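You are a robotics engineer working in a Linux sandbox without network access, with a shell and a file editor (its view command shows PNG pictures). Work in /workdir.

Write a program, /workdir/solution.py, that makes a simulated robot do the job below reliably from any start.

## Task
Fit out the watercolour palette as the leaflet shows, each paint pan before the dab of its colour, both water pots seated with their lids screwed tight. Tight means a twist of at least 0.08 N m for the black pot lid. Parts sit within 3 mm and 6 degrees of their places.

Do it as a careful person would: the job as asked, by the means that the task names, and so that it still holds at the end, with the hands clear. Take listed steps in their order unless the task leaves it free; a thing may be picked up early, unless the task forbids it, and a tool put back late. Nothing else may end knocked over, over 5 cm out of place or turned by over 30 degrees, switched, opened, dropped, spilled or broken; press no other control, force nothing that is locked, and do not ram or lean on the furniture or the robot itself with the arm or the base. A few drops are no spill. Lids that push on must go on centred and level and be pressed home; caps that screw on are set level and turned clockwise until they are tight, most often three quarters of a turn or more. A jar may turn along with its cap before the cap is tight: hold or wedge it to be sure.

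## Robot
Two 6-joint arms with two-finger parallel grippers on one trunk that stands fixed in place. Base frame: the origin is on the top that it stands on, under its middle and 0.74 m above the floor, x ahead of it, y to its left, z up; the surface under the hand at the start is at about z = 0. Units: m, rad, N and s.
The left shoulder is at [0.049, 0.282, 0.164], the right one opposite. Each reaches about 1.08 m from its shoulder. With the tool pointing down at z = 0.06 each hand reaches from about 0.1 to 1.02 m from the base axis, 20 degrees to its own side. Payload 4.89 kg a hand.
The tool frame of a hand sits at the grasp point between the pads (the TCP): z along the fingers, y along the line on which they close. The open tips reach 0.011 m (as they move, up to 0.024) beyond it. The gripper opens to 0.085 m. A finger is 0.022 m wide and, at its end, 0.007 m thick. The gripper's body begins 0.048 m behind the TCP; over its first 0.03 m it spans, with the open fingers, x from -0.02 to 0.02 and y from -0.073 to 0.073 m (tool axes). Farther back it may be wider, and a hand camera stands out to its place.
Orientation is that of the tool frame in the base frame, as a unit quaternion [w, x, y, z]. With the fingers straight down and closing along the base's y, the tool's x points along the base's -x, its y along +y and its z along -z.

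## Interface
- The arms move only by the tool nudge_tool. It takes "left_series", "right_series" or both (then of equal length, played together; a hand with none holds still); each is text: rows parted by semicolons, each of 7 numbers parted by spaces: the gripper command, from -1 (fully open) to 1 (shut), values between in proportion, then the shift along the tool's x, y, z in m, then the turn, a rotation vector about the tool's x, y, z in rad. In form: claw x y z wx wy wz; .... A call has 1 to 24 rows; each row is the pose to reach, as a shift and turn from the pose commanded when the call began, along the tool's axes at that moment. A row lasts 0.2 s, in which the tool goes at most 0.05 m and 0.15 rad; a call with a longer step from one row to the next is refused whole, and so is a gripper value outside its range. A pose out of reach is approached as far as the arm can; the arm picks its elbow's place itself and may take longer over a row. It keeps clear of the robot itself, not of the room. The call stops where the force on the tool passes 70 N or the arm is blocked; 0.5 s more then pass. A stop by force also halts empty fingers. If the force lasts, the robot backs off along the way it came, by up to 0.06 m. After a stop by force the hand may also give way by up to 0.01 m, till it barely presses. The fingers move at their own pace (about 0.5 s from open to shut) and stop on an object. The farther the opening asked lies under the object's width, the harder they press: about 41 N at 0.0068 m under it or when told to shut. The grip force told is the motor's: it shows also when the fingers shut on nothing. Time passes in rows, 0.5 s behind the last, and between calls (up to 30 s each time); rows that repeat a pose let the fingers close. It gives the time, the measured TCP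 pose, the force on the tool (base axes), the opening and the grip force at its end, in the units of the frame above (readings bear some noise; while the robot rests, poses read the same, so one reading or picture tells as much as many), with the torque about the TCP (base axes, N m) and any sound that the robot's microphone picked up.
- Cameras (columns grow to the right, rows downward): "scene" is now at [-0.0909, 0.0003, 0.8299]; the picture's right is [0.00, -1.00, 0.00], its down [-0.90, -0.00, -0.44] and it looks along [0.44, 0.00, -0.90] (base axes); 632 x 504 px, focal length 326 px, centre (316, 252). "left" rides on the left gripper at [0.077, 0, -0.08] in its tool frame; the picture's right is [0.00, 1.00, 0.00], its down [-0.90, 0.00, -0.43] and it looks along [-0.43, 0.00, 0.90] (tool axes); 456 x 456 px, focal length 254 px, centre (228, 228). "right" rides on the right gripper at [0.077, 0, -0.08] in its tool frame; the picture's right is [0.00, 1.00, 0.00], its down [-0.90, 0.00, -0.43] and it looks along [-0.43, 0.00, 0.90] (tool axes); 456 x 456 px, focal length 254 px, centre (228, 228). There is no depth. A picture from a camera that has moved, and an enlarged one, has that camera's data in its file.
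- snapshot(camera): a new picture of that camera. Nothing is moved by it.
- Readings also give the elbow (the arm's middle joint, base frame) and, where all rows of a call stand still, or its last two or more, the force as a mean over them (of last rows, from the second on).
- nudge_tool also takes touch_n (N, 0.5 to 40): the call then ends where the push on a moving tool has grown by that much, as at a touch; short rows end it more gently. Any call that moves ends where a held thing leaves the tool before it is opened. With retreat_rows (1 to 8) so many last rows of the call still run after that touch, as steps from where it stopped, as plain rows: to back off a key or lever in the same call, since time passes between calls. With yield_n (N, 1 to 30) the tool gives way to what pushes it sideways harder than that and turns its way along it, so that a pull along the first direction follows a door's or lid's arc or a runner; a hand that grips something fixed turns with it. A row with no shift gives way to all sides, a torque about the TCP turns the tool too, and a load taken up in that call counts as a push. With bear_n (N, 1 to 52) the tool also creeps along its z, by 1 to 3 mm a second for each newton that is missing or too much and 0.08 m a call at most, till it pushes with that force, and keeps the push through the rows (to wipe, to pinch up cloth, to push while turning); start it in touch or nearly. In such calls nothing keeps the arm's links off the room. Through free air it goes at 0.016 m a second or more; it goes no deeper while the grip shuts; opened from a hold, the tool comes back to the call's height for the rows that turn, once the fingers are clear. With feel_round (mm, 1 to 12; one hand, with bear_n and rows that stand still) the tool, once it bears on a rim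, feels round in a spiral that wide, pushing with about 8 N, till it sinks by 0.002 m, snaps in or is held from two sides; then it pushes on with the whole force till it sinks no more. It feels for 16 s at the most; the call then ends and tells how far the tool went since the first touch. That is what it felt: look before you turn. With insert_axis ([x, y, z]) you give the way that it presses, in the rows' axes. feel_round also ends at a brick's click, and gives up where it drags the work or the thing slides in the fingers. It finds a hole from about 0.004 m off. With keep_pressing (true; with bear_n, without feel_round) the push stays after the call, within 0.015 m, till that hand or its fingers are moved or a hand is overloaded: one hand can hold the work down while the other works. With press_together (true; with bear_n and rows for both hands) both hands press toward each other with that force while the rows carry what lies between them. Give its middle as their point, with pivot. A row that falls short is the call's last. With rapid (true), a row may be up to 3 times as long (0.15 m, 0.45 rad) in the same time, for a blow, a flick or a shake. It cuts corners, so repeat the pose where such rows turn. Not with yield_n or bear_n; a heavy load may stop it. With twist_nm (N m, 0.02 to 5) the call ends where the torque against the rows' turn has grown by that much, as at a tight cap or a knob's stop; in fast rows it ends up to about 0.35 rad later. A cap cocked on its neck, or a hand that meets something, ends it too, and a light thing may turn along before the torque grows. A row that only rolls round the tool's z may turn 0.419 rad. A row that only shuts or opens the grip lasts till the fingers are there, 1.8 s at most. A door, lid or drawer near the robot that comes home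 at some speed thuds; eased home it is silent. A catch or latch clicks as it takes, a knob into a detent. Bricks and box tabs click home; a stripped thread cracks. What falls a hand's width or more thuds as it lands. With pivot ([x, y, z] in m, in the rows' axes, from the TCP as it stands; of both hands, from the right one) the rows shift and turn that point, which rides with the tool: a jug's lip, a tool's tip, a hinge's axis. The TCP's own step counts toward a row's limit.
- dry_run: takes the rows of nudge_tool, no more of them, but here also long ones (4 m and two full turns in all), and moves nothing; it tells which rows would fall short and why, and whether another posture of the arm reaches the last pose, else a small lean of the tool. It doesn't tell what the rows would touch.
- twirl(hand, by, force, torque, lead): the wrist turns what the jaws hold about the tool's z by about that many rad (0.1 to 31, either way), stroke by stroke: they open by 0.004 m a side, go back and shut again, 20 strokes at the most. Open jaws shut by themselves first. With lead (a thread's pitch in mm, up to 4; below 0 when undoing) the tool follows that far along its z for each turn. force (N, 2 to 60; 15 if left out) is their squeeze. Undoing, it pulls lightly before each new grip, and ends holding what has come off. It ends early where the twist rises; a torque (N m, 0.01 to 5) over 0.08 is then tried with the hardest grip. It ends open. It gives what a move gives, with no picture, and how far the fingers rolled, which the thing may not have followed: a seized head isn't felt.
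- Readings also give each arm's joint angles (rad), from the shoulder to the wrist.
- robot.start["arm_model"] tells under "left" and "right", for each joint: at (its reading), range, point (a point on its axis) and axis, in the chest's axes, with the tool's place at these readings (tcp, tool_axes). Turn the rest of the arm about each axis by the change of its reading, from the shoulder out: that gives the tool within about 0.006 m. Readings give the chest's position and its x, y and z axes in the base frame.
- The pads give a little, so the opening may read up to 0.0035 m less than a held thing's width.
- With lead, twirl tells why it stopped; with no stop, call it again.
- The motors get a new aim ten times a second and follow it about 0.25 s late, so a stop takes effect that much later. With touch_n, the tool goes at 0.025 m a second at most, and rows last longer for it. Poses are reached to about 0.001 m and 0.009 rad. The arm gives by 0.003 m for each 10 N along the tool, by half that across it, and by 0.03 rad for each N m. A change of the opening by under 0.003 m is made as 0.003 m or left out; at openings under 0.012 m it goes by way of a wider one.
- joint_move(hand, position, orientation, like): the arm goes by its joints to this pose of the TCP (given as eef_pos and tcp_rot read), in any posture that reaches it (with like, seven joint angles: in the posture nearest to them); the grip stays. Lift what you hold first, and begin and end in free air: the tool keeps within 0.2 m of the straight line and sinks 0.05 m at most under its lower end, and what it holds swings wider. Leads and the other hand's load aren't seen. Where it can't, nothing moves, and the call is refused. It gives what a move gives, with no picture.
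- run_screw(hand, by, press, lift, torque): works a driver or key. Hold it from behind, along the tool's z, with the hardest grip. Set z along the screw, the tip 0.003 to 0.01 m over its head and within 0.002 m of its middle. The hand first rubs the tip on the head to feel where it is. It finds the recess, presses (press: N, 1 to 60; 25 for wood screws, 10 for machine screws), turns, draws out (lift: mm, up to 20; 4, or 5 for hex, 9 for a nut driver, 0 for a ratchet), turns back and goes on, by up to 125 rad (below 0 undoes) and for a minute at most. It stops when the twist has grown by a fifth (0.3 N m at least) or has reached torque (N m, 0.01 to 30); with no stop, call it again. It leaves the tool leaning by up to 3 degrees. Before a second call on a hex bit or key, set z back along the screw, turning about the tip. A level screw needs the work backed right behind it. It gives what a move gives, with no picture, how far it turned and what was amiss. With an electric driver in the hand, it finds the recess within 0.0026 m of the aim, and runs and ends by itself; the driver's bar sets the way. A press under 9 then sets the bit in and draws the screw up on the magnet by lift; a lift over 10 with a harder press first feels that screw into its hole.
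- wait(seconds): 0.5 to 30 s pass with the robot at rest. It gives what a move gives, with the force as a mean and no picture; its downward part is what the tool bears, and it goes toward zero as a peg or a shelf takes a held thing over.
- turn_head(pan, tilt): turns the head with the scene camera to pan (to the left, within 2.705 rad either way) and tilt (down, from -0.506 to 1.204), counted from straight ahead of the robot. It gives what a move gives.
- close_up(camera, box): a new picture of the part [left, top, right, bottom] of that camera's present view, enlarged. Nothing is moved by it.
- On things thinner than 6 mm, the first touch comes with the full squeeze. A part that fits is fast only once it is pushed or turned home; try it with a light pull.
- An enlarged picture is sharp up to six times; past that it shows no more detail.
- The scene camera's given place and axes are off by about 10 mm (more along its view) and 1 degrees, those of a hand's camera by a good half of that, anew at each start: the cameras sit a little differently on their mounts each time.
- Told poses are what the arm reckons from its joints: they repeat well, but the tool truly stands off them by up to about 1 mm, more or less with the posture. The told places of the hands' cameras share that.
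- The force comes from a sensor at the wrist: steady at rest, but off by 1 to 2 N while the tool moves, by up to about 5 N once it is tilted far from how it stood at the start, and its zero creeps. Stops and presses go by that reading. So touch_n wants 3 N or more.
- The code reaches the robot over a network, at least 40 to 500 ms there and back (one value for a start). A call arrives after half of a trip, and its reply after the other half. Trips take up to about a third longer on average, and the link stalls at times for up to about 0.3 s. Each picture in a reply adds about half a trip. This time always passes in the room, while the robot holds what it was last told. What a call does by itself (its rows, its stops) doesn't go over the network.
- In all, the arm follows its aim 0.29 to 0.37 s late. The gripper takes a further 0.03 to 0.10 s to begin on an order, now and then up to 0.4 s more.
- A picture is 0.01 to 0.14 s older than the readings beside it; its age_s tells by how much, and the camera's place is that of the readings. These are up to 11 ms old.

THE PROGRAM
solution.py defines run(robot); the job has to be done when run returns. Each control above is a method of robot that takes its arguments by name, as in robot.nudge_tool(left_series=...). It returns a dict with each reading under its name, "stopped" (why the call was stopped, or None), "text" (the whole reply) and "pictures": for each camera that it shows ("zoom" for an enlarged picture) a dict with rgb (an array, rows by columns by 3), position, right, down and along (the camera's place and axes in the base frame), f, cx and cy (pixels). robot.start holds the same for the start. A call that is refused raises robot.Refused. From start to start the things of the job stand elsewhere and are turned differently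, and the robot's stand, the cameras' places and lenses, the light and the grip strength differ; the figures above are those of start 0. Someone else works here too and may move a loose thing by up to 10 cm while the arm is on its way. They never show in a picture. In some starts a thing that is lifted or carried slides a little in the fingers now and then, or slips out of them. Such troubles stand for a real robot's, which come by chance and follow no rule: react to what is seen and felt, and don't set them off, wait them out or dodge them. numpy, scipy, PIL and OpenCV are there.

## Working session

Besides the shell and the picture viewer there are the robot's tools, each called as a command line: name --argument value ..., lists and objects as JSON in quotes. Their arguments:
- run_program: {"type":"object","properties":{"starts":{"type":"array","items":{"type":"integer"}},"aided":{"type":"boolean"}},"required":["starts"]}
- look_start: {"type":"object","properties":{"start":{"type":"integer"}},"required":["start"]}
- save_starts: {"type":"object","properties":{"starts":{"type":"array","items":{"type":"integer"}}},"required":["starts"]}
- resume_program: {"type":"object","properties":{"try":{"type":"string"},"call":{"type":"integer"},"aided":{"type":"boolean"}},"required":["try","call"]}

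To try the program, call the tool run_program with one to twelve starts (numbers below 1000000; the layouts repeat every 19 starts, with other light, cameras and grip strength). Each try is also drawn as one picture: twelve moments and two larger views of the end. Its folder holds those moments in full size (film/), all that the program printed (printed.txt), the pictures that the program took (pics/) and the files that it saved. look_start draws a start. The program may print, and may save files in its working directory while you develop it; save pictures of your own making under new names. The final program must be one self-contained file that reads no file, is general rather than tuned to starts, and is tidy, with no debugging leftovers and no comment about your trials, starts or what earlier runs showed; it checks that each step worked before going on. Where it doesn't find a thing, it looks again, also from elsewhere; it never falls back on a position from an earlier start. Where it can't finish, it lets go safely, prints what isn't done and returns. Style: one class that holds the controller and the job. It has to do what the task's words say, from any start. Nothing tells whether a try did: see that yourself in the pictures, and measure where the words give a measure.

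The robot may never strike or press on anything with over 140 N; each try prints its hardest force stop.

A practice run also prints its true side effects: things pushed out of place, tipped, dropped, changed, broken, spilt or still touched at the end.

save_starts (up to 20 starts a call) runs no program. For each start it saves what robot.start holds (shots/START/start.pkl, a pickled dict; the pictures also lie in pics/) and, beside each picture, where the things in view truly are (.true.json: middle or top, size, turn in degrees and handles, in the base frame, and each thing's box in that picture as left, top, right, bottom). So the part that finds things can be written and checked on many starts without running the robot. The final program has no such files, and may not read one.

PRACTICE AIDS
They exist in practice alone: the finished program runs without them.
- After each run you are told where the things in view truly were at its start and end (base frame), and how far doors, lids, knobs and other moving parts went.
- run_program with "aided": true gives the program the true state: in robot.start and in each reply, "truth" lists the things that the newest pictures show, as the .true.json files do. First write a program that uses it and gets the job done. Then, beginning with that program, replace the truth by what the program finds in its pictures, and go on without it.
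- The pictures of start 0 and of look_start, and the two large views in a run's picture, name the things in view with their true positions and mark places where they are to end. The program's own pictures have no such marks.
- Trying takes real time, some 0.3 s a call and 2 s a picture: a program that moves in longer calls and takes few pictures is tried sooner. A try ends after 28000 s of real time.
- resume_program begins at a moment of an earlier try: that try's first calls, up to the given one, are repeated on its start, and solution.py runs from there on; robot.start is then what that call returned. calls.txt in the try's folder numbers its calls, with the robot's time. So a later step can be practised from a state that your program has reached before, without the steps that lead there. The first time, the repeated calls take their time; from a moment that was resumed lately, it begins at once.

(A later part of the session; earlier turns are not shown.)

```bash
cd /workdir; cat src/30_setup.py src/40_detect.py
```

```text
    # ---------------------------------------------------------- finding the scene

    def clear_the_view(self):
        """Raises both hands over everything on the table and sets them aside."""
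        for hand in SIDE:
            start, aside = self.aim[hand], frame(PARKING[hand], DOWN)
            raised = shifted(start, max(0, aside[2, 3] - start[2, 3]) * Z)
            self.parked[hand] = self.play(hand, self.glide(hand, start, raised) + self.glide(hand, raised, aside)) is None

    def overview(self):
        """The scene camera's whole view, and an enlarged one of the work."""
        whole = self.photo("scene")
        self.head_camera = whole.told
        return whole, self.photo("scene", grid([0.1, 0.6], [-0.5, 0.56], [0]))

    def find_palette(self, view):
        """The palette's pose as a view of the scene camera has it, and how well it fits."""
        pose, _ = self.find_flat("board", np.array([0.32, 0.03, PALETTE_TOP]), (0.2, 0.26), np.radians(range(0, 360, 4)), [view])
        both = [pose, pose @ frame(NONE, turn(np.pi * Z))]
        both = [self.fit(self.models["palette"], pose, [view], (0.008, 0.005, 0.003, 0.002), [1, 1, 0.02, 0.02, 0.02, 1]) for pose in both]
        scores = [self.agreement(self.models["palette"], pose, [view], 0.001) for pose in both]
        return both[np.argmax(scores)], max(scores)

    @staticmethod
    def levelled(pose, height):
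        return frame((*pose[:2, 3], height), turn(np.arctan2(pose[1, 0], pose[0, 0]) * Z))

    def look_from(self, hand, eye, target):
        """The tool pose that has the camera at the eye and the target clear of the fingers."""
        rotation = turn(swing(DOWN @ unit(np.array([-0.17, 0, 1])), unit(target - eye))) @ DOWN
        return frame(eye - rotation @ inverse(self.mount[hand])[:3, 3], rotation)

    def sight_palette(self, view):
        """The palette's pose as one view of a hand's camera has it, and how well it fits."""
        model = self.models["palette"]
        guesses = [self.palette @ frame(NONE, turn(yaw * Z)) for yaw in span(0.06, 0.02)]
        best = self.search(model, guesses, grid(span(0.036, 0.003), span(0.036, 0.003), span(0.008, 0.008)), [view], 0.002)[0]
        poses = [self.fit(model, best @ frame(columns * PAN_PITCH * X), [view], (0.005, 0.004, 0.003, 0.002, 0.0015, 0.001),
                          [1, 1, 1, 0.03, 0.03, 1]) for columns in (-1, 0, 1)]
        scores = [self.agreement(model, pose, [view], 0.001) for pose in poses]
        return poses[np.argmax(scores)], max(scores)

    def calibrate(self, hand):
        """Finds how a hand's camera sits on its mount, from views of the palette. Returns these views."""
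        middle, views, sightings = self.palette[:3, 3], [], []
        for yaw, offset, height in ((-1.0, (0.0, 0.06), 0.24), (-0.3, (-0.03, -0.07), 0.16), (0.4, (0.03, 0.07), 0.17),
                                    (1.1, (0.0, -0.06), 0.24), (0.7, (0.0, 0.0), 0.28), (-0.6, (0.0, 0.0), 0.28)):
            rotation = turn(-SIDE[hand] * (yaw + 0.4) * Z) @ DOWN
            if len(views) < 4 and self.go(hand, frame(middle + rotation @ (-0.02 - offset[0], offset[1], -height), rotation), FULL_OPENING):
                self.settle(hand)
                view = self.hide_fingers(self.photo(hand))
                pose, score = self.sight_palette(view)
                if score > 0.8:
                    views.append(view)
                    sightings.append(inverse(view.pose) @ pose)
        if len(views) < 3:
            return []
        correction, palette = self.solve_mount(views, sightings)
        if max(gap(view.told @ correction @ seen, palette)[0] for view, seen in zip(views, sightings)) > 0.004:
            return []
        self.correction[hand], self.palette = correction, palette
        for view, seen in zip(views, sightings):
            view.pose = self.palette @ inverse(seen)
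        return views

    def solve_mount(self, views, sightings):
        """The camera's correction and the palette's pose that make all sightings of it agree."""
        corners = grid([-0.12, 0.12], [-0.09, 0.09], [0])

        def unpack(values):
            return frame(values[:3], turn(values[3:6])), self.palette @ frame((*values[6:8], 0), turn(values[8] * Z))

        def misses(values):
            correction, palette = unpack(values)
            errors = [carry(view.told @ correction @ seen, corners) - carry(palette, corners) for view, seen in zip(views, sightings)]
            return np.r_[np.ravel(errors) / 0.0005, values[:3] / 0.008, values[3:6] / 0.012]

        return unpack(least_squares(misses, np.zeros(9), x_scale=1e-3, loss="soft_l1", f_scale=2).x)

    def find_furnishings(self, pan, tilt):
        """Finds the palette with its dabs, the leaflet's stand, the two mats and the walls. Returns whether it did."""
        self.clear_the_view()
        self.reading.update(self.robot.turn_head(pan=pan, tilt=tilt))
        whole, view = self.overview()
        seen, score = self.find_palette(view)
        if score < 0.4:
            return False
        self.palette = self.levelled(seen, PALETTE_TOP)
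        self.leaflet, _ = self.find_flat("leaflet", np.array([0.56, 0.04, 0]), (0.15, 0.25), span(0.5, 0.035), [whole])
        self.make_slots(self.calibrate("left"))
        if any(slot.kind == "pan" and slot.tint is None for slot in self.slots) or not self.calibrate("right"):
            return False
        self.correction["scene"] = inverse(view.told) @ self.palette @ inverse(seen) @ view.pose
        for picture in (whole, view):
            picture.pose = picture.told @ self.correction["scene"]
        self.leaflet = self.fit(self.models["leaflet"], self.leaflet, [whole], (0.025, 0.015, 0.008, 0.004), LEVEL)
        for hand, side in SIDE.items():
            middle = np.array([0.33, self.palette[1, 3] + side * 0.33, MAT_TOP])
            self.mats[hand], _ = self.find_flat("mat", middle, (0.1, 0.1), span(0.5, 0.035), [view])
        table, score = self.find_flat("table", np.array([0.33, 0.03, 0]), (0.1, 0.15), span(0.1, 0.02), [whole])
        self.walls = [SimpleNamespace(outward=table[:3, :3] @ side, level=table[:3, 3] @ table[:3, :3] @ side + half - WALL_MARGIN)
                      for side, half in zip(WALL_SIDES, np.divide(TABLE_SIZE, 2))]
        return score > 0.25

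    def make_slots(self, views):
        """Lists the places on the palette in the leaflet's order, each pan's with the colour of its dab."""
        def add(name, kind, x, y, bottom, tint=None, colour=None, base=None):
            self.slots.append(SimpleNamespace(name=name, kind=kind, place=frame((x, y, bottom + SIZE[kind][2] / 2)),
                                              tint=tint, colour=colour, base=base, loose=kind == "lid", part=None, tries=0))

        self.slots = []
        dab, strip = grid(span(0.006, 0.002), span(0.002, 0.001), [0]), grid([-0.0135, 0.0135], [-0.004, -0.003, 0.003, 0.004], [0])
        for number, (x, y) in enumerate(PAN_PLACES):
            tint = self.tint(views, self.palette @ frame((x, y + DAB_OFFSET, 0)), dab, strip)
            add(f"paint pan {number + 1}", "pan", x, y, -SEAT_DEPTH["pan"], tint=tint)
        for number, (x, y) in enumerate(POT_PLACES):
            add(f"water pot {number + 1}", "pot", x, y, -SEAT_DEPTH["pot"])
        for pot in self.slots[-2:]:
            add(f"lid of {pot.name}", "lid", *pot.place[:2, 3], POT_BODY - SEAT_DEPTH["pot"], base=pot)
        for colour, (x, y) in BRUSH_PLACES.items():
            add(f"{colour} brush", "brush", x, y, -SEAT_DEPTH["brush"], colour=colour)
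        for number, (x, y) in enumerate(DISH_PLACES):
            add(f"mixing dish {number + 1}", "dish", x, y, -SEAT_DEPTH["dish"])

    def move_palette(self, pose):
        """Notes a new pose of the palette, and with it of the parts that sit in it."""
        for slot in self.slots:
            if slot.part:
                slot.part.pose = pose @ inverse(self.palette) @ slot.part.pose
        self.palette = pose

    def follow_palette(self, hand, views):
        """Notes where the views show the palette. Where they miss it, looks for it afresh and returns False."""
        model = self.models["pockets"]
        if len(self.support(model, self.palette, views)) < 30 * len(views):
            return True
        guesses = [self.palette @ frame(NONE, turn(yaw * Z)) for yaw in span(0.06, 0.02)]
        guesses = [self.palette, self.search(model, guesses, grid(span(0.014, 0.002), span(0.014, 0.002), [0]), views, 0.0012)[0]]
        leeway = [0.005, 0.005, 0.0005, 0.002, 0.002, 0.01]
        poses = [self.fit(model, guess, views, (0.003, 0.002, 0.0015, 0.001, 0.0007), leeway) for guess in guesses]
        scores = np.array([self.agreement(model, pose, views, 0.0007) for pose in poses])
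        if scores.max() > 0.55:
            self.move_palette(self.levelled(poses[np.argmax(scores - (0, 0.08))], PALETTE_TOP))
            return True
        self.park(hand)
        pose, score = self.find_palette(self.without(self.overview()[1:], self.others(self.load and self.load.part))[0])
        if score > 0.4:
            self.move_palette(self.levelled(pose, PALETTE_TOP))
        return False

    # ------------------------------------------------------------ finding the parts

    def over_palette(self, points):
        return (np.abs(carry(inverse(self.palette), points)[..., :2]) < np.array(PALETTE_SIZE) / 2).all(-1)

    def showing(self, kind, pose):
        """A part's model but for the edges that are sunk in the palette."""
        points = carry(pose, self.models[kind][:, :3])
        return self.models[kind][(points[:, 2] > PALETTE_TOP - 0.002) | ~self.over_palette(points)]

    @staticmethod
    def aligned(kind, pose, reference):
        """Among the poses of a part that look the same, the one that is turned least from the reference."""
        if kind in ("pan", "pot"):
            spins = [pose @ frame(NONE, turn(quarters * np.pi / 2 * Z)) for quarters in range(0, 4, 2 if kind == "pan" else 1)]
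            return min(spins, key=lambda spin: gap(spin, reference)[1])
        axis = 0 if kind == "brush" else 2
        return frame(pose[:3, 3], turn(swing(reference[:3, axis], pose[:3, axis])) @ reference[:3, :3])

    def near(self, kind, pose, place, leeway=1.0):
        """Whether a part at a pose counts as sitting in a place. Nothing guides a brush lengthwise, so it is held to less."""
        distance, angle = gap(self.aligned(kind, pose, place), place)
        tilt = angle_between(pose[:3, 2], Z) if kind in POCKETED else 0
        slide = abs((pose - place)[:3, 3] @ place[:3, 0]) if kind == "brush" else 0
        return max(distance / SEAT_SHIFT, slide / SEAT_SLIDE, angle / SEAT_TURN, tilt / SEAT_TILT) < leeway

    def busy_spots(self, views, middle, radius):
        """The places around a point where the views show edges that run more ways than one."""
        xs, ys = middle[0] + span(radius, 0.002), middle[1] + span(radius, 0.002)
        points = grid(xs, ys, [0.02]).reshape(len(xs), len(ys), 3)
        total, seen = 0, 0
        for view in views:
            scale = view.focal / np.linalg.norm(middle - view.pose[:3, 3])
            field = self.edge_field(view, 0.0002 * scale)
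            field = np.dstack([field, np.maximum(np.linalg.norm(field, axis=2) - 0.1, 0)])
            pixels = self.project(view, points)
            field = cv2.GaussianBlur(sample(cv2.GaussianBlur(field, (0, 0), 0.001 * scale), pixels), (0, 0), 6)
            clear = sample(view.clear, pixels)
            total, seen = total + clear * (field[..., 2] - 0.6 * np.linalg.norm(field[..., :2], axis=2)), seen + clear
        bustle = total / np.maximum(seen, 1)
        peaks = (bustle == cv2.dilate(bustle, np.ones((7, 7)))) & (bustle > 0.015)
        return points[peaks][np.argsort(-bustle[peaks])] * (1, 1, 0)

    @staticmethod
    def attitudes(kind, upright):
        """Rotations that a part may be found in: upright, or else leaning, on its side or overturned."""
        def spins(degrees, step):
            return [turn(angle * Z) for angle in np.radians(np.arange(0, degrees, step))]

        if kind == "brush":
            return spins(360, 5) if upright else [spin @ turn(tilt * Y) for spin in spins(360, 6) for tilt in (-0.15, 0.15)]
        own = {"pan": spins(180, 15), "pot": spins(90, 15), "lid": [np.eye(3), turn(np.pi * X)], "dish": [np.eye(3)]}[kind]
        if upright:
            return own
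        leaning = [turn(0.42 * spin[:, 0]) @ other for spin in spins(360, 45) for other in own]
        lying = [spin @ turn(np.pi / 2 * axis) for spin in spins(360, 15) for axis in ((X, Y) if kind == "pan" else (X,))]
        return leaning + lying + [turn(np.pi * X) @ other for other in own]

    def colour_at(self, view, points, normal):
        """The median colour of points on a face, or None where the view doesn't show it."""
        pixels = self.project(view, points)[None]
        seen = sample(view.clear, pixels)[0] > 0.99
        if seen.sum() < 0.3 * len(points) or unit(view.pose[:3, 3] - points.mean(0)) @ normal < 0.2:
            return None
        return np.median(sample(view.image, pixels)[0][seen], axis=0) + 2

    def tint(self, views, pose, paint, white):
        """A paint's colour against the white beside it, from the view with the least sheen."""
        pairs = [[self.colour_at(view, carry(pose, points), pose[:3, 2]) for points in (paint, white)] for view in views]
        tints = [colour / reference for colour, reference in pairs if colour is not None and reference is not None]
        return min(tints, key=np.sum, default=None)

    def pan_tint(self, pose, views):
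        rim = edge_rectangle(0.0075 * Z, SIZE["pan"][:2] - 0.001, 0.002)[:, :3]
        return self.tint(views, pose, grid(span(0.006, 0.002), span(0.01, 0.002), [0.007]), rim)

    def paint_side_up(self, pose, views):
        """A pan's pose or that pose turned over, whichever has its top where the paint is."""
        both = [pose, pose @ TURNED_OVER]
        tints = [self.pan_tint(pose, views) for pose in both]
        return both[np.argmin([0.85 if tint is None else tint.min() for tint in tints])]

    def hue(self, pose, views):
        """The shares of red, green and blue in the middle of a part, and its brightness against its surroundings."""
        colours, shades = [], []
        for view in views:
            ray = unit(view.pose[:3, 3] - pose[:3, 3])
            colour = self.colour_at(view, carry(pose, grid(span(0.012, 0.002), span(0.002, 0.002), span(0.002, 0.002))), ray)
            around = self.colour_at(view, pose[:3, 3] + edge_oval(NONE, 0.035, 24)[:, :3], ray)
            if colour is not None and around is not None:
                colours.append(colour / colour.sum())
                shades.append(colour.sum() / around.sum())
        return (np.mean(colours, axis=0), min(shades)) if colours else (np.full(3, np.nan), np.nan)

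    def judged(self, kind, pose, views):
        """A sighting: how much speaks for a part at a pose, and its colour where that matters."""
        support = self.support(self.showing(kind, pose), pose, views, 0.0008)
        (red, green, blue), shade = self.hue(pose, views)
        tint = self.pan_tint(pose, views) if kind == "pan" else None
        plausible = {"pan": tint is None or tint.min() < 0.85,
                     "brush": max(red, blue) > 0.42 and green < 0.33 and min(red, blue) < 0.27,
                     "pot": max(red, green, blue) < 0.41,
                     "dish": max(red, green, blue) < 0.43 and shade > 0.75,
                     "lid": max(red, green, blue) < 0.43 and shade < 0.85}[kind]
        likelihood = 0.85 if kind not in ("pan", "brush") and pose[2, 2] < -0.5 else 1
        agreement = support.sum() / max(len(support), 25)
        return SimpleNamespace(
            kind=kind, pose=pose, plausible=plausible, agreement=agreement, sure=agreement > 0.8, doubts=0,
            evidence=likelihood * (support - 0.45).sum() / len(self.models[kind]) / len(views),
            tints=[tint] if tint is not None and plausible and pose[2, 2] > 0.7 else [],
            colour=("red" if red > blue else "blue") if kind == "brush" else None)

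    def best_guess(self, kind, spot, upright, views, ground):
        """The best sighting of a part that rests near a spot."""
        model, outline, reach = self.models[kind], self.outline(kind), 0.036 if kind == "brush" else 0.018
        cells = self.cells(spot + grid(span(0.024, 0.006), span(0.024, 0.006), [0]))
        levels = [level for level in (0, MAT_TOP, PALETTE_TOP) if np.isclose(ground[cells[:, 0], cells[:, 1]], level, atol=0.002).any()]
        if kind == "brush":
            levels += [level + REST_FLOOR for level in levels]
        shifts = grid(span(reach, 0.003), span(reach, 0.003), levels or [0])
        poses = [frame(spot - (outline @ rotation[2]).min() * Z, rotation) for rotation in self.attitudes(kind, upright)]
        poses = self.search(model[::2], poses, shifts, views, 0.0012)[:2 if upright else 6]
        if kind == "brush":
            poses += [poses[0] @ frame(way * X, turn(np.pi * Z)) for way in (-0.038, -0.02, -0.008)]
        leeway = [0.005, 0.005, 0.002, 0.1, 0.1, 0.2]
        poses = [self.fit(model, pose, views, (0.003, 0.002), leeway) for pose in poses]
        if kind == "pan":
            poses = [self.paint_side_up(pose, views) for pose in poses]
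        poses = [self.fit(self.showing(kind, pose), pose, views, (0.0015, 0.001), leeway) for pose in poses]
        if kind == "brush":
            poses = [self.aligned(kind, pose, self.levelled(pose, 0)) for pose in poses]
        return max((self.judged(kind, pose, views) for pose in poses), key=lambda sighting: (sighting.plausible, sighting.evidence))

    @staticmethod
    def distance_to(part, point):
        """How far a point lies from a part's core, seen from above."""
        core = max(SIZE[part.kind][0] - SIZE[part.kind][1], 0) / 2
        offset = (point - part.pose[:3, 3]) * (1, 1, 0)
        return np.linalg.norm((offset - part.pose[:3, 0] * np.clip(offset @ part.pose[:3, 0], -core, core))[:2])

    def overlap(self, first, second):
        room = 0.4 * (SIZE[first.kind][:2].min() + SIZE[second.kind][:2].min())
        return min(self.distance_to(first, second.pose[:3, 3]), self.distance_to(second, first.pose[:3, 3])) < room

    def find_parts(self, views, middle, radius, wanted):
        """Sightings of parts around a point, but for the known ones. Wanted counts them by kind."""
        ground, known, found, doubtful = self.height_map([]), self.parts, [], []

        def missing():
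            return [kind for kind, count in wanted.items() if sum(part.kind == kind for part in found) < count]

        def accept(sighting):
            if sighting.kind in missing() and not any(self.overlap(sighting, part) for part in known + found):
                found.append(sighting)

        for upright, tries in ((True, 40), (False, 24)):
            rest = self.without(views, known + found)
            for spot, kind in itertools.product(self.busy_spots(rest, middle, radius)[:tries], wanted):
                if kind in missing() and all(self.distance_to(part, spot) > 0.5 * SIZE[part.kind][1] for part in known + found):
                    sighting = self.best_guess(kind, spot, upright, rest, ground)
                    if not sighting.plausible or self.headroom(ground, sighting.pose, 0.6 * self.filling(kind))[0] < -0.009:
                        continue
                    if sighting.sure and sighting.evidence > (0.22 if upright else 0.16):
                        accept(sighting)
                    elif sighting.evidence > 0.11 and all(gap(sighting.pose, pose)[0] > 0.005 for pose in self.phantoms):
                        doubtful.append(sighting)
        for sighting in sorted(doubtful, key=lambda sighting: -sighting.evidence):
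            accept(sighting)
        return found
```

```bash
cd /workdir; cat src/45_stock.py src/50_plan.py
```

```text
    # -------------------------------------------------------------- taking stock

    def look_around(self, hand, target, radius):
        """Views of the surroundings of a point from three sides, and from other sides each time."""
        height, views = 0.15 + 1.15 * radius, []
        region = target + edge_oval(NONE, radius, 24)[:, :3]
        spin = turn(0.7 * sum(np.linalg.norm(earlier - target) < 0.05 for earlier in self.surveyed) * Z)
        self.surveyed.append(target)
        for ahead, aside in ((-0.1, -0.42), (0.4, -0.05), (0.05, 0.3), (0.35, -0.4), (0.35, 0.3), (0.0, -0.7), (0.6, 0.0), (0.0, 0.0)):
            eye = target + height * spin @ (ahead, SIDE[hand] * aside, 1)
            if len(views) < 3 and self.go(hand, self.look_from(hand, eye, target), FULL_OPENING):
                self.settle(hand)
                views.append(self.hide_fingers(self.photo(hand, region, 2)))
        return views

    def missing(self):
        """How many parts of each kind there should be besides the ones known for sure."""
        counts = {kind: count - sum(part.kind == kind and part.sure for part in self.parts) for kind, count in self.stock.items()}
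        return {kind: count for kind, count in counts.items() if count > 0}

    def doubtful(self, kind):
        """The parts of a kind that have only been made out faintly, the likeliest first."""
        return sorted((part for part in self.parts if part.kind == kind and not part.sure), key=lambda part: -part.evidence)

    def slot_of(self, part):
        return next((slot for slot in self.slots if slot.part is part), None)

    def forget(self, part):
        self.parts = self.others(part)
        if self.slot_of(part):
            self.slot_of(part).part = None

    def covered(self, pot):
        return any(part.kind == "lid" and self.overlap(part, pot) for part in self.parts)

    def find_lid_on(self, slot, views):
        """Notes a lid that lies on the pot of a slot, straight or askew."""
        guesses = [self.landing_of(slot) @ frame(NONE, turn(0.2 * axis)) for axis in (NONE, X, -X, Y, -Y)]
        guesses = self.search(self.models["lid"], guesses, grid(span(0.008, 0.002), span(0.008, 0.002), span(0.004, 0.004)), views, 0.0012)
        poses = [self.fit(self.models["lid"], guess, views, (0.003, 0.002, 0.0015, 0.001), [0.005, 0.005, 0.003, 0.1, 0.1, 0.2])
                 for guess in (guesses[0], guesses[0] @ TURNED_OVER)]
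        sighting = max((self.judged("lid", pose, views) for pose in poses), key=lambda sighting: sighting.evidence)
        if sighting.sure and sighting.plausible:
            self.parts.append(sighting)

    def confirm(self, part, views):
        """Checks that a part is still where it was, and forgets it if it isn't."""
        slot = self.slot_of(part)
        if part.kind == "pot" and self.covered(part):
            return
        nearby = [other for other in self.others(part) if self.distance_to(other, part.pose[:3, 3]) < 0.1 and not self.overlap(part, other)]
        views, model = self.without(views, nearby), self.showing(part.kind, part.pose)
        pose = self.fit(model, part.pose, views, (0.002, 0.0015, 0.001), [0.005, 0.005, 0.002, 0.05, 0.05, 0.1])
        support = self.support(model, pose, views, 0.0008)
        if len(support) < 25:
            return
        if support.mean() < (0.4 if slot else 0.55):
            self.forget(part)
        elif not slot:
            part.pose = self.aligned(part.kind, pose, part.pose)
        elif support.mean() > 0.7 and not self.near(part.kind, pose, self.place_of(slot), 1.25):
            slot.part, part.pose = None, pose

    def take_stock(self, views, middle, radius, kinds):
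        """Brings the list of parts up to date around a point."""
        within = [part for part in self.parts if np.linalg.norm((part.pose[:3, 3] - middle)[:2]) < radius]
        for slot in self.slots:
            if "lid" in self.missing() and slot.base and any(part is slot.base.part and not self.covered(part) for part in within):
                self.find_lid_on(slot, views)
        for part in within:
            if part.sure:
                self.confirm(part, views)
            else:
                self.forget(part)
        wanted = {kind: count for kind, count in self.missing().items() if kind in kinds}
        for part in self.find_parts(views, middle, radius, wanted):
            self.parts.append(part)
            if part.kind == "brush" and not self.over_palette(part.pose[:3, 3]) and part.pose[2, 3] > MAT_TOP + 0.01:
                self.cradles.append(self.levelled(part.pose, MAT_TOP))
        self.parts = [part for part in self.parts if part.sure or part.kind in self.missing()]

    def survey_mat(self, hand, kinds):
        """Finds a mat more exactly, and the parts on and around it."""
        views = self.look_around(hand, self.mats[hand][:3, 3], 0.215)
        if len(views) < 2:
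            return
        mat, score = self.find_flat("mat", self.mats[hand][:3, 3], (0.05, 0.05), span(0.5, 0.035), views)
        if score > 0.4:
            for view in views:
                view.pose = mat @ inverse(self.fit(self.models["mat"], mat, [view], (0.003, 0.002, 0.0015, 0.001), LEVEL)) @ view.pose
            self.mats[hand] = mat
        self.take_stock(views, self.mats[hand][:3, 3], 0.22, kinds)

    def survey(self, point, radius):
        """Takes stock around a point, with the hand on its side."""
        middle = point * (1, 1, 0) + MAT_TOP * Z
        hand = min(SIDE, key=lambda hand: 0.1 * self.parked[hand] - SIDE[hand] * (middle[1] - 0.03))
        views = self.look_around(hand, middle, radius)
        if len(views) > 1:
            self.follow_palette(hand, self.without(views, self.parts))
            self.take_stock(views, middle, radius, STOCK)

    def survey_about(self, part):
        """Takes stock as far around a part's last place as it may have been moved."""
        self.survey(part.pose[:3, 3], 0.115 + SIZE[part.kind][0] / 2)

    def search_table(self, kind):
        """Looks for the missing parts of a kind, at the likeliest places first. Failing that, makes do with faint sightings."""
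        looks = [partial(self.survey, part.pose[:3, 3], 0.06) for part in self.doubtful(kind)]
        looks += [partial(self.survey, self.surveyed[-1], 0.2)] + [partial(self.survey_mat, hand, STOCK) for hand in SIDE]
        looks += [partial(self.survey, spot, 0.2) for spot in (self.palette[:3, 3], *TABLE_SPOTS)]
        for look in looks:
            if kind in self.missing():
                look()
        for part in self.doubtful(kind):
            if kind in self.missing():
                part.sure = True
            else:
                self.forget(part)
        self.stock[kind] -= self.missing().get(kind, 0)

    # ----------------------------------------------------------------- planning

    def possible_grips(self, kind):
        """Ways to hold a part, in sets of equal width and firmness: tool poses in the part's frame, and their flaws."""
        half = SIZE[kind] / 2
        if kind == "pan":
            axes, core = [(Y, 0), (X, 0.4), (Z, 0.8)], grid(*(span(0.9 * extent, 0.0015) for extent in half))
        elif kind == "pot":
            axes, core = [(Y, 0), (X, 0)], grid(span(0.01, 0.002), span(0.01, 0.002), np.arange(-0.016, 0.007, 0.0015))
        elif kind == "brush":
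            axes, core = [(turn(roll * X) @ Y, 0) for roll in span(0.5, 0.25)], grid(span(0.008, 0.002), [0], span(0.004, 0.001))
        else:
            axes, core = [(turn(yaw * Z) @ Y, 0) for yaw in np.radians(range(0, 180, 15))], grid([0], [0], span(half[2], 0.0005))
            axes += [(Z, 1.0)] if kind == "lid" else []
        sets, asides = {}, (0, -0.005, 0.005, -0.0085, 0.0085, -0.012, 0.012) if kind == "pan" else (0, -0.005, 0.005)
        for (axis, flaw), way in itertools.product(axes, (1, -1)):
            width = 2 * half[1] if kind in ("lid", "dish", "brush") and axis[2] < 0.9 else 2 * half @ axis
            first = unit(np.cross(np.cross(Z, axis), axis)) if axis[2] < 0.9 else X
            for pitch in np.radians(range(-50, 51, 10) if kind == "brush" else range(-180, 180, 10)):
                approach = turn(pitch * axis) @ first
                rotation = np.c_[np.cross(way * axis, approach), way * axis, approach]
                local = core @ rotation
                for aside, depth in itertools.product(asides, GRIP_DEPTHS[kind]):
                    cover = np.mean((np.abs(local[:, 0] - aside) < 0.0095) & (local[:, 2] < depth))
                    firm = cover > (0.3 if abs(aside) < 0.006 else 0.15) and depth > (0.003 if kind == "brush" else -0.002)
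                    if cover > 0.03:
                        grip = frame(rotation @ (aside, 0, depth - self.tip_length(width)), rotation)
                        weakness = 2 * (1 - cover) + 20 * abs(aside) if firm else 0.2 / cover
                        sets.setdefault((round(width, 4), firm), []).append((grip, flaw + weakness))
        return [SimpleNamespace(width=width, firm=firm, poses=np.array([grip for grip, _ in grips]),
                                flaws=np.array([flaw for _, flaw in grips])) for (width, firm), grips in sets.items()]

    def surroundings(self, parts):
        """Height maps widened by the margins that the fingers and the hand need, and by ampler ones."""
        heights = self.height_map(parts)
        return [self.widened(heights, margin) for margin in (0.002, 0.004, 0.010)]

    def hardship(self, hand, tools, width, surroundings):
        """For each tool pose, how awkward it is to hold something of a width there; infinite where it can't be done."""
        tight, medium, ample = surroundings
        cost = np.full(len(tools), np.inf)
        lean = np.arccos(np.clip(-tools[:, 2, 2], -1, 1))
        raised = tools.copy()
        raised[:, 2, 3] += HOVER
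        index = np.flatnonzero((lean < 1.2) & self.posture(hand, tools).fine & self.posture(hand, raised).fine)
        fingers, body = (np.vstack(points) for points in zip(self.hand_points(width), self.hand_points(width + GRIP_PLAY)))
        for heights, points, least in ((tight, fingers, 0.0012), (medium, body, 0.003)):
            index = index[self.headroom(heights, tools[index], points) > least]
        if not len(index):
            return cost
        room = np.minimum(*(self.elbow_room(hand, poses[index], width + GRIP_PLAY) for poses in (tools, raised)))
        cost[index] = (lean[index] ** 2 + 0.02 * self.posture(hand, tools[index]).roll ** 2
                       + np.where(room > 0.003, 0.5 * (room < 0.012), np.inf)
                       + 0.6 * (self.headroom(medium, tools[index], fingers) < 0.0012)
                       + 0.5 * (self.headroom(ample, tools[index], body) < 0.008))
        return cost

    def shunned(self, hand, tools):
        """Which of the tool poses resemble one that the arm has failed to get to."""
        like = np.zeros(len(tools), bool)
        for other, pose in self.failures:
            if other == hand:
                near = np.linalg.norm(tools[:, :3, 3] - pose[:3, 3], axis=1) < 0.02
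                like |= near & ((tools[:, :3, :3] * pose[:3, :3]).sum((1, 2)) > 1 + 2 * np.cos(0.2))
        return like

    def takings(self, hand, kind, pose, surroundings, firm=True):
        """The firm or else the slight grips by which a hand can take a part at a pose, with their costs."""
        sets = []
        for grips in (grips for grips in self.grips[kind] if grips.firm == firm):
            tools = pose @ grips.poses
            costs = grips.flaws + 0.5 * self.hardship(hand, tools, grips.width, surroundings)
            usable = np.isfinite(costs) & ~self.shunned(hand, tools)
            sets.append(SimpleNamespace(width=grips.width, poses=grips.poses[usable], costs=costs[usable]))
        return sets

    def best_move(self, hand, takings, goals, surroundings, most_lean):
        """The best way to bring a part to one of the goals without changing the grip, or None."""
        best = None
        for grips, goal in itertools.product(takings, goals):
            tools = goal @ grips.poses
            index = np.flatnonzero((-tools[:, 2, 2] > np.cos(most_lean)) & (grips.costs < (best.cost if best else np.inf)))
            index = index[~self.shunned(hand, tools[index])]
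            costs = grips.costs[index] + self.hardship(hand, tools[index], grips.width, surroundings)
            if costs.min(initial=np.inf) < (best.cost if best else np.inf):
                best = SimpleNamespace(hand=hand, goal=goal, grip=grips.poses[index[costs.argmin()]], width=grips.width,
                                       cost=costs.min(), slot=None)
        return best

    def place_of(self, slot):
        """The pose that a part has when it sits in a slot."""
        return self.palette @ slot.place

    def landing_of(self, slot):
        """The pose in which a part is set into a slot: a lid rests higher until it is screwed down."""
        return shifted(self.place_of(slot), THREAD_TRAVEL * slot.loose * Z)

    def free_spots(self, part, near):
        """A few level places on or by the mats with room around them, the best first."""
        heights = self.height_map(self.others(part))
        room = 0.5 * np.linalg.norm(SIZE[part.kind][:2]) + 0.008
        level = self.widened(heights, room) + self.widened(-heights, room) < 0.001
        free = cv2.distanceTransform((heights < MAT_TOP + 0.001).astype(np.uint8), cv2.DIST_L2, 3) * MAP_CELL
        spots = np.vstack([carry(mat, grid(span(0.18, 0.01), span(0.18, 0.01), [0])) for mat in self.mats.values()])
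        rows, columns = self.cells(spots).T
        spots[:, 2] = heights[rows, columns]
        reach = np.min([np.linalg.norm((spots - ARM_BASE * (1, side, 1))[:, :2], axis=1) for side in SIDE.values()], axis=0)
        merit = np.minimum(free[rows, columns], 0.08) - 0.1 * np.linalg.norm(spots - near, axis=1) - np.maximum(0.3 - reach, 0)
        merit[~level[rows, columns] | (spots[:, 2] > MAT_TOP + 0.001)] = -np.inf
        chosen = []
        while len(chosen) < 5 and np.isfinite(merit.max()):
            chosen.append(spots[merit.argmax()])
            merit[np.linalg.norm(spots - chosen[-1], axis=1) < 0.07] = -np.inf
        return chosen

    def standing(self, kind, spot, rotation):
        """The pose of a part that touches the level of a spot."""
        return frame(spot - (self.outline(kind) @ rotation[2]).min() * Z, rotation)

    def come_to_rest(self, kind, pose):
        """The pose that a part takes when it is let go, upright if it leans only a little."""
        if pose[2, 2] < 0.7:
            return pose
        spot = np.r_[pose[:2, 3], carry(pose, self.outline(kind))[:, 2].min()]
        return self.standing(kind, spot, turn(swing(pose[:3, 2], Z)) @ pose[:3, :3])

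    def propped(self, lid):
        """Free poses in which a lid stands on its rim with its top against a side of the palette."""
        heights, poses = self.widened(self.height_map(self.others(lid)), 0.002), []
        for out, along in itertools.product((X, -X, Y, -Y), span(0.08, 0.04)):
            spot = carry(self.palette, out * (np.r_[PALETTE_SIZE, 0] / 2 + SIZE["lid"][2] / 2 + 0.002) + along * np.cross(Z, out))
            poses.append(self.standing("lid", spot * (1, 1, 0), self.palette[:3, :3] @ turn(swing(Z, -out))))
        return [pose for pose in poses if self.headroom(heights, pose, self.filling("lid") * (1, 1, 0.3))[0] > -0.002]

    def stages(self, part):
        """Sets of poses in which a part may be set down on its way to standing upright, the best first."""
        kind, upness = part.kind, part.pose[2, 2]
        tilts = [0, 0.3, 0.55] * int(upness > -0.7) + [np.pi / 2] * int(upness < 0.7 and kind != "lid") + [np.pi] * int(upness < -0.7)
        if kind == "lid" and upness < -0.7:
            yield self.propped(part)
        for tilt, spot in itertools.product(tilts, self.free_spots(part, part.pose[:3, 3])):
            leans = [tilt * way * axis for way in (1, -1) for axis in ((X, Y) if kind == "pan" else (Y,))] if tilt else [NONE]
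            yield [self.standing(kind, spot, turn(yaw * Z) @ turn(lean)) for yaw in np.radians(range(0, 360, 30)) for lean in leans]

    def plan(self, part, slot):
        """The next move that brings a part nearer its slot: into it, or to where it can be taken better."""
        kind, load = part.kind, self.load
        hands = ["left", "right"] if kind == "pan" else ["right", "left"]
        around = self.surroundings(self.others(part))
        at_slot = self.surroundings(self.others(part, slot.base and slot.base.part))
        count = {"pan": 2, "pot": 4, "brush": 1}.get(kind, 12)
        goals = [self.landing_of(slot) @ frame(NONE, turn(2 * np.pi * k / count * Z)) for k in range(count)]
        ready = part.pose[2, 2] > 0.7 and (kind != "pan" or part.tints) and not (load and load.setbacks > 2)

        def into_slot(hand, takings):
            return self.best_move(hand, takings, goals, at_slot, 0.7 if kind == "brush" else 0.45)

        for firm, hand in [(True, load.hand)] if load else itertools.product((True, False), hands):
            if load:
                takings = [SimpleNamespace(width=load.width, poses=load.grip[None], costs=np.zeros(1))]
            else:
                takings = self.takings(hand, kind, part.pose, around, firm)
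            if not any(len(grips.costs) for grips in takings):
                continue
            move = ready and firm and into_slot(hand, takings)
            if move:
                move.slot = slot
                return move
            for stages in self.stages(part):
                moves = [self.best_move(hand, takings, [stage], around, 1.15) for stage in stages]
                for move in sorted(filter(None, moves), key=lambda move: move.cost)[:3]:
                    rest = self.come_to_rest(kind, move.goal)
                    if rest[2, 2] < 0.7 or any(into_slot(other, self.takings(other, kind, rest, around)) for other in hands):
                        return move
        return None
```

```bash
cd /workdir; cat src/60_handle.py src/70_job.py
```

```text
    # ----------------------------------------------------------------- handling

    @staticmethod
    def straight(start, end, step):
        """Rows along a short straight way."""
        turning = turn_vector(end[:3, :3] @ start[:3, :3].T)
        count = int(max(np.linalg.norm((end - start)[:3, 3]) / step, np.linalg.norm(turning) / 0.12)) + 1
        shares = np.arange(1, count + 1) / count
        return [frame(start[:3, 3] + share * (end - start)[:3, 3], turn(share * turning) @ start[:3, :3]) for share in shares]

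    @staticmethod
    def upward(tool):
        """The steepest way up that keeps between the fingers what is between them."""
        return unit(Z - tool[:3, 1] * tool[2, 1])

    def rise(self, hand):
        start = self.aim[hand]
        clear = shifted(start, 0.012 * self.upward(start))
        self.play(hand, self.straight(start, clear, 0.007) + self.straight(clear, shifted(start, HOVER * self.upward(start)), 0.018))

    def descend(self, hand, goal, up):
        """Goes over a pose and down to it, or to a touch. Returns how far short of the pose it ended."""
        above = shifted(goal, max((self.aim[hand] - goal)[:3, 3] @ up, 0) * up)
        self.play(hand, self.straight(self.aim[hand], above, 0.02) + self.straight(above, goal, 0.005), touch_n=5)
        return (self.measured(hand) - goal)[:3, 3] @ up

    def set_fingers(self, hand, opening):
        self.play(hand, [self.aim[hand]] * 2, max(opening, 0))

    def holds(self, hand, width):
        return width - 0.004 < self.reading[f"{hand}_gripper_width"] < width + 0.002

    def close_view(self, hand, kind, pose, margin):
        """An enlarged picture of a part and a margin around it."""
        return self.photo(hand, carry(pose, grid([-1, 1], [-1, 1], [-1, 1]) * (SIZE[kind] / 2 + margin)))

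    def look_again(self, hand, part):
        """Checks from close by that a part is about where it was, and notes where exactly."""
        self.settle(hand)
        kind, reach = part.kind, 0.012
        views, model = [self.hide_fingers(self.close_view(hand, kind, part.pose, reach))], self.showing(kind, part.pose)
        yaws = [0] if kind in ("lid", "dish") and part.pose[2, 2] > 0.99 else span(0.3, 0.1)
        guesses = [frame(part.pose[:3, 3], turn(yaw * Z) @ part.pose[:3, :3]) for yaw in yaws]
        guesses = self.search(model[::2], guesses, grid(span(reach, 0.0015), span(reach, 0.0015), [0]), views, 0.001)
        in_pocket = kind in POCKETED and self.over_palette(part.pose[:3, 3])
        leeway = [0.005, 0.005, 0.002, 0.15, 0.15, 0.2] if in_pocket else [0.005, 0.005, 0.0005, 0.015, 0.015, 0.2]
        guesses = [part.pose] + guesses[:2]
        if kind == "lid":
            guesses += [guess @ TURNED_OVER for guess in guesses]
        if in_pocket and kind == "pan":
            guesses += [shifted(part.pose, 0.002 * Z) @ frame(NONE, turn(0.26 * axis)) for axis in (X, -X, Y, -Y)]
        poses = [self.fit(model, pose, views, (0.002, 0.002, 0.0015, 0.001, 0.0006), leeway) for pose in guesses]
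        best = max((self.judged(kind, pose, views) for pose in poses), key=lambda sighting: sighting.evidence)
        if best.agreement < (0.85 if in_pocket and kind == "pan" else 0.6) or best.evidence < 0.08:
            return False
        if kind == "pan" and best.pose[2, 2] > 0.7 and not part.tints + best.tints:
            return False
        part.pose = self.aligned(kind, best.pose, part.pose)
        part.tints += best.tints
        return True

    def pick(self, part, move, slot):
        """Takes a part for a slot as planned. Returns whether the hand holds it; if not, what is known of it is brought up to date."""
        hand, planned, known = move.hand, part.pose @ move.grip, bool(part.tints)
        if not self.go(hand, shifted(planned, HOVER * self.upward(planned)), move.width + GRIP_PLAY):
            self.failures.append((hand, planned))
            return False
        if not self.look_again(hand, part) and part.doubts < 2:
            part.doubts += 1
            self.survey_about(part)
            return False
        tool = part.pose @ move.grip
        if np.any(np.greater(gap(tool, planned), (0.004, 0.1))) or bool(part.tints) != known or self.part_for(slot) is not part:
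            return False
        if not self.in_reach(hand, [tool], move.width + GRIP_PLAY):
            self.failures.append((hand, tool))
            return False
        if self.descend(hand, tool, self.upward(tool)) < 0.003:
            self.set_fingers(hand, move.width - SQUEEZE)
            if self.holds(hand, move.width):
                self.load = SimpleNamespace(hand=hand, part=part, grip=move.grip, width=move.width, setbacks=0)
                self.rise(hand)
                return self.still_held()
            self.set_fingers(hand, move.width + GRIP_PLAY)
        self.rise(hand)
        self.failures.append((hand, tool))
        self.phantoms.append(part.pose)
        self.forget(part)
        self.survey_about(part)
        return False

    def still_held(self):
        """Whether the hand still holds its load. If it has slipped out, looks where it went."""
        load = self.load
        if self.holds(load.hand, load.width):
            return True
        self.settle(load.hand)
        if self.reading[f"{load.hand}_gripper_width"] > max(load.width - SQUEEZE, 0) + 0.003:
            self.let_go()
        else:
            load.part.pose, self.load = self.aim[load.hand] @ inverse(load.grip), None
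            self.forget(load.part)
            self.survey_about(load.part)
        return False

    def look_in_hand(self):
        """Measures how the held part sits between the fingers. Returns whether it could.

        One view tells little about distance, so a slide along the fingers is believed sooner than one across them.
        """
        load, kind = self.load, self.load.part.kind
        view = self.close_view(load.hand, kind, self.aim[load.hand] @ inverse(load.grip), 0.01)
        view.opening = load.width + 0.004
        views, model, axes = [self.hide_fingers(view)], self.models[kind], view.tool[:3, :3]
        expected = view.tool @ inverse(load.grip)
        pitched = [frame(expected[:3, 3], turn(pitch * axes[:, 1]) @ expected[:3, :3]) for pitch in span(0.48, 0.06)]
        poses, scores = [], []
        for sideways, handicap in ((0, 0), (0.01, 0.12)):
            shifts = grid(span(sideways, 0.001), [0], span(0.01, 0.001)) @ axes.T
            leeway = [0.0001 + 0.3 * sideways, 0.001, 0.002, 0.015, 0.08, 0.015]
            for guess in [expected] + self.search(model[::2], pitched, shifts, views, 0.0007)[:2]:
                poses.append(self.fit(model, guess, views, (0.0015, 0.001, 0.0006, 0.0004), leeway, axes))
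                scores.append(self.agreement(model, poses[-1], views, 0.0004) - handicap + 0.04 * (guess is expected))
        if max(scores) < 0.4:
            return False
        load.grip = inverse(self.aligned(kind, poses[np.argmax(scores)], expected)) @ view.tool
        return True

    def look_at_palette(self, hand):
        """Measures the palette's pose from where the hand stands. Returns whether it was about where it was thought."""
        view, parts = self.hide_fingers(self.photo(hand)), self.parts
        if self.load:
            parts = self.others(self.load.part) + [SimpleNamespace(kind=self.load.part.kind, pose=view.tool @ inverse(self.load.grip))]
        return self.follow_palette(hand, self.without([view], parts))

    def push_down(self, hand, **options):
        self.play(hand, [self.aim[hand]] * 5, bear_n=SEATING_PUSH, insert_axis=(-self.aim[hand][2, :3]).tolist(), **options)
        self.settle(hand)

    def press_in(self, hand, tool, rim):
        """Lowers the load to where it bears, and feels for its pocket if that is on the rim. Returns whether it got down to the pose."""
        if self.descend(hand, shifted(tool, 0.013 * Z), Z) > 0.003:
            return False
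        self.settle(hand)
        self.descend(hand, shifted(tool, -0.003 * Z), Z)
        if rim:
            self.push_down(hand)
            if (self.measured(hand) - tool)[2, 3] > rim:
                self.push_down(hand, feel_round=3)
        return (self.measured(hand) - tool)[2, 3] < max(rim or 0, 0.0025)

    def release(self):
        """Opens the fingers and takes the hand up. Returns the pose that the part was let go in."""
        hand, pose = self.load.hand, self.measured(self.load.hand) @ inverse(self.load.grip)
        self.load = None
        self.set_fingers(hand, self.reading[f"{hand}_gripper_width"] + GRIP_PLAY)
        self.rise(hand)
        return pose

    def put(self, move):
        """Brings the load to the goal of a move and checks how it sits. After a setback it is still held."""
        load, part, palette = self.load, self.load.part, self.palette
        hand, bottom = load.hand, carry(move.goal, self.outline(part.kind))[:, 2].min()
        there = self.go(hand, shifted(move.goal @ load.grip, max(TALLEST_PART + 0.008 - bottom, 0.022) * Z))
        if not self.still_held():
            return
        load.setbacks += 1
        if not there:
            self.failures.append((hand, move.goal @ load.grip))
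            return
        self.settle(hand)
        before = load.grip
        self.look_in_hand()
        if move.slot and not self.look_at_palette(hand):
            return
        if np.any(np.greater(gap(load.grip, before), (0.005, 0.12))) and load.setbacks < 3:
            return
        goal = self.palette @ inverse(palette) @ move.goal if move.slot else move.goal
        seated = self.press_in(hand, goal @ load.grip, move.slot and RIM_HEIGHT.get(part.kind))
        if not self.still_held():
            return
        if move.slot and not seated:
            self.rise(hand)
            return
        goal = shifted(goal, (self.release() - goal)[:3, 3] * (1, 1, 0))
        part.pose, part.doubts = goal if move.slot else self.come_to_rest(part.kind, goal), 0
        if not self.look_again(hand, part):
            self.forget(part)
            self.survey_about(part)
        elif move.slot:
            self.look_at_palette(hand)

    def let_go(self):
        """Sets the load down gently, at a free spot if the hand can get there."""
        hand, part = self.load.hand, self.load.part
        for spot in self.free_spots(part, self.aim[hand][:3, 3]):
            if self.go(hand, frame(spot + 0.11 * Z, self.aim[hand][:3, :3])):
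                break
        self.descend(hand, shifted(self.aim[hand], -self.aim[hand][2, 3] * Z), Z)
        part.pose = self.release()
        self.forget(part)
        self.survey_about(part)

    # ----------------------------------------------------------------- the lids

    def plan_stroke(self, lid, slot):
        """A hand and the tool pose from which it can best turn a lid through one stroke, or None."""
        around, width = self.surroundings(self.others(lid, slot.base.part)), SIZE["lid"][0]
        position = np.r_[lid.pose[:2, 3], self.landing_of(slot)[2, 3] - GRIP_DEPTHS["lid"][0] + self.tip_length(width)]
        angles = np.arange(0, STROKE + LAST_STEP * LAST_STEPS + 0.2, 0.2)
        for hand in sorted(SIDE, key=self.parked.get):
            starts = [frame(position, turn(yaw * Z) @ DOWN) for yaw in np.radians(range(0, 360, 20))]
            strokes = [np.array([self.rolled(start, angle) for angle in angles]) for start in starts]
            costs = [self.hardship(hand, stroke, width, around).sum() for stroke in strokes]
            for best in np.argsort(costs)[:6]:
                if np.isfinite(costs[best]) and self.go(hand, shifted(starts[best], HOVER * Z), width + GRIP_PLAY):
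                    if self.in_reach(hand, strokes[best], width):
                        return hand, starts[best]
        return None

    @staticmethod
    def rolled(tool, angle):
        return tool @ frame(NONE, turn(angle * Z))

    def tighten(self, hand, zero):
        """Turns on in small steps while the twist rises. Returns whether it rose far enough."""
        for step in range(LAST_STEPS):
            self.play(hand, [self.rolled(self.aim[hand], LAST_STEP)] * 2)
            twist = self.reading[f"{hand}_ft_torque"][2] - zero
            if twist > TIGHT_TWIST:
                return True
            if step > 2 and twist < 0.035:
                break
        return False

    def screw(self, lid, slot):
        """Screws down a lid that rests on its pot. Returns whether it is down and tight; if not, it is left loose."""
        found = self.plan_stroke(lid, slot)
        if not found:
            return False
        (hand, start), width = found, SIZE["lid"][0]
        self.settle(hand)
        first, tight = start[2, 3], False
        for _ in range(int(1.6 * THREAD_TRAVEL / THREAD_PITCH * 2 * np.pi / STROKE) + 1):
            if self.descend(hand, start, Z) > 0.003:
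                break
            zero = self.reading[f"{hand}_ft_torque"][2]
            self.set_fingers(hand, width - SQUEEZE)
            if not self.holds(hand, width):
                break
            level = self.measured(hand)[2, 3]
            rows = [self.rolled(self.aim[hand], angle) for angle in np.arange(1, STROKE / STROKE_ROW + 1) * STROKE_ROW]
            stopped = self.play(hand, rows, bear_n=4, twist_nm=0.05)
            self.aim[hand] = self.measured(hand)
            if stopped or self.reading[f"{hand}_ft_torque"][2] - zero > 0.05:
                tight = self.tighten(hand, zero)
            start = shifted(start, (self.measured(hand)[2, 3] - level) * Z)
            if tight:
                break
            self.set_fingers(hand, width + GRIP_PLAY)
            self.play(hand, self.straight(self.measured(hand), shifted(start, 0.001 * Z), 0.01))
            self.settle(hand)
        done = tight and first - start[2, 3] > THREAD_TRAVEL - 0.002
        if not done and (tight or first - start[2, 3] > 0.001):
            self.unscrew(hand)
        self.set_fingers(hand, width + GRIP_PLAY)
        self.rise(hand)
        return done

    def unscrew(self, hand):
        turns = THREAD_TRAVEL / THREAD_PITCH + 0.2
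        self.reading.update(self.robot.twirl(hand=hand, by=-2 * np.pi * turns, force=20, lead=-1000 * THREAD_PITCH))
        self.aim[hand] = self.measured(hand)

    # ------------------------------------------------------------------ the job

    @staticmethod
    def mismatch(part, slot):
        """How unlike a pan's paint and a dab are. Hue counts more than brightness, which sheen changes."""
        if not part.tints:
            return 1
        paint, dab = (tint / max(tint.max(), 1) for tint in (np.median(part.tints, axis=0), slot.tint))
        return np.sum((paint - dab - 0.67 * np.mean(paint - dab)) ** 2)

    def part_for(self, slot):
        """The loose part that belongs in a slot, or first of all a pan whose paint has yet to be seen."""
        loose = [part for part in self.parts if part.kind == slot.kind and part.colour == slot.colour and not self.slot_of(part)]
        if slot.kind != "pan" or not loose:
            return min(loose, key=lambda part: gap(part.pose, self.place_of(slot))[0], default=None)
        unseen = [part for part in loose if not part.tints]
        if unseen and slot is self.slots[0] and slot.tries < MOST_TRIES - 5:
            return unseen[0]
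        empty = [other for other in self.slots if other.kind == "pan" and not other.part]
        costs = [[self.mismatch(part, other) for part in loose] for other in empty]
        return next((loose[column] for row, column in zip(*linear_sum_assignment(costs)) if empty[row] is slot), None)

    def advance(self, slot):
        """Takes the next step toward filling a slot."""
        if slot.kind in self.missing():
            self.search_table(slot.kind)
        part = self.load.part if self.load else self.part_for(slot)
        if part is None:
            slot.tries = MOST_TRIES
            return
        if not self.load and self.near(part.kind, part.pose, self.landing_of(slot), 1.5 if part.kind == "lid" else 1):
            if not slot.loose or self.screw(part, slot):
                part.pose = self.aligned(part.kind, self.place_of(slot), part.pose)
                slot.part, slot.loose, self.failures = part, False, []
                return
        move = self.plan(part, slot)
        if move and (self.load or self.pick(part, move, slot)):
            self.put(move)
        elif not move and self.load:
            self.let_go()
        elif not move:
            self.failures = []
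            slot.tries += 2
            self.survey_about(part)

    def next_slot(self):
        """The first slot in the leaflet's order that is still to be filled."""
        return next((slot for slot in self.slots
                     if not slot.part and slot.tries < MOST_TRIES and (not slot.base or slot.base.part)), None)

    def fill_slots(self):
        """Works through the empty slots, with a limited number of tries for each."""
        self.stock = dict(STOCK)
        for slot in self.slots:
            slot.tries = 0
        while slot := self.next_slot():
            slot.tries += 1
            self.advance(slot)
            if self.load and slot.tries >= MOST_TRIES:
                self.let_go()

    def work(self):
        if not any(self.find_furnishings(pan, tilt) for pan, tilt in ((0, 1.1), (0.15, 1.0), (-0.15, 1.2))):
            self.slots = []
            return
        self.survey_mat("right", ("pot", "lid", "dish", "brush"))
        self.survey_mat("left", ("pan",))
        for _ in range(ROUNDS):
            self.fill_slots()
            self.survey(self.palette[:3, 3], 0.18)
            if all(slot.part for slot in self.slots):
                return

    def finish(self):
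        """Takes the hands clear and tells how far the job got."""
        if self.load:
            self.let_go()
        if not self.slots:
            print("Not done: the palette was not found.")
            return
        for hand in SIDE:
            if not self.parked[hand] and not self.park(hand):
                self.rise(hand)
        undone = [slot.name for slot in self.slots if not slot.part]
        print(f"Not done: {', '.join(undone)}." if undone else "The palette is fitted out.")


def run(robot):
    job = PaletteJob(robot)
    try:
        job.work()
    except robot.Refused as refusal:
        print(f"The robot refused a call: {refusal}")
    job.finish()
```

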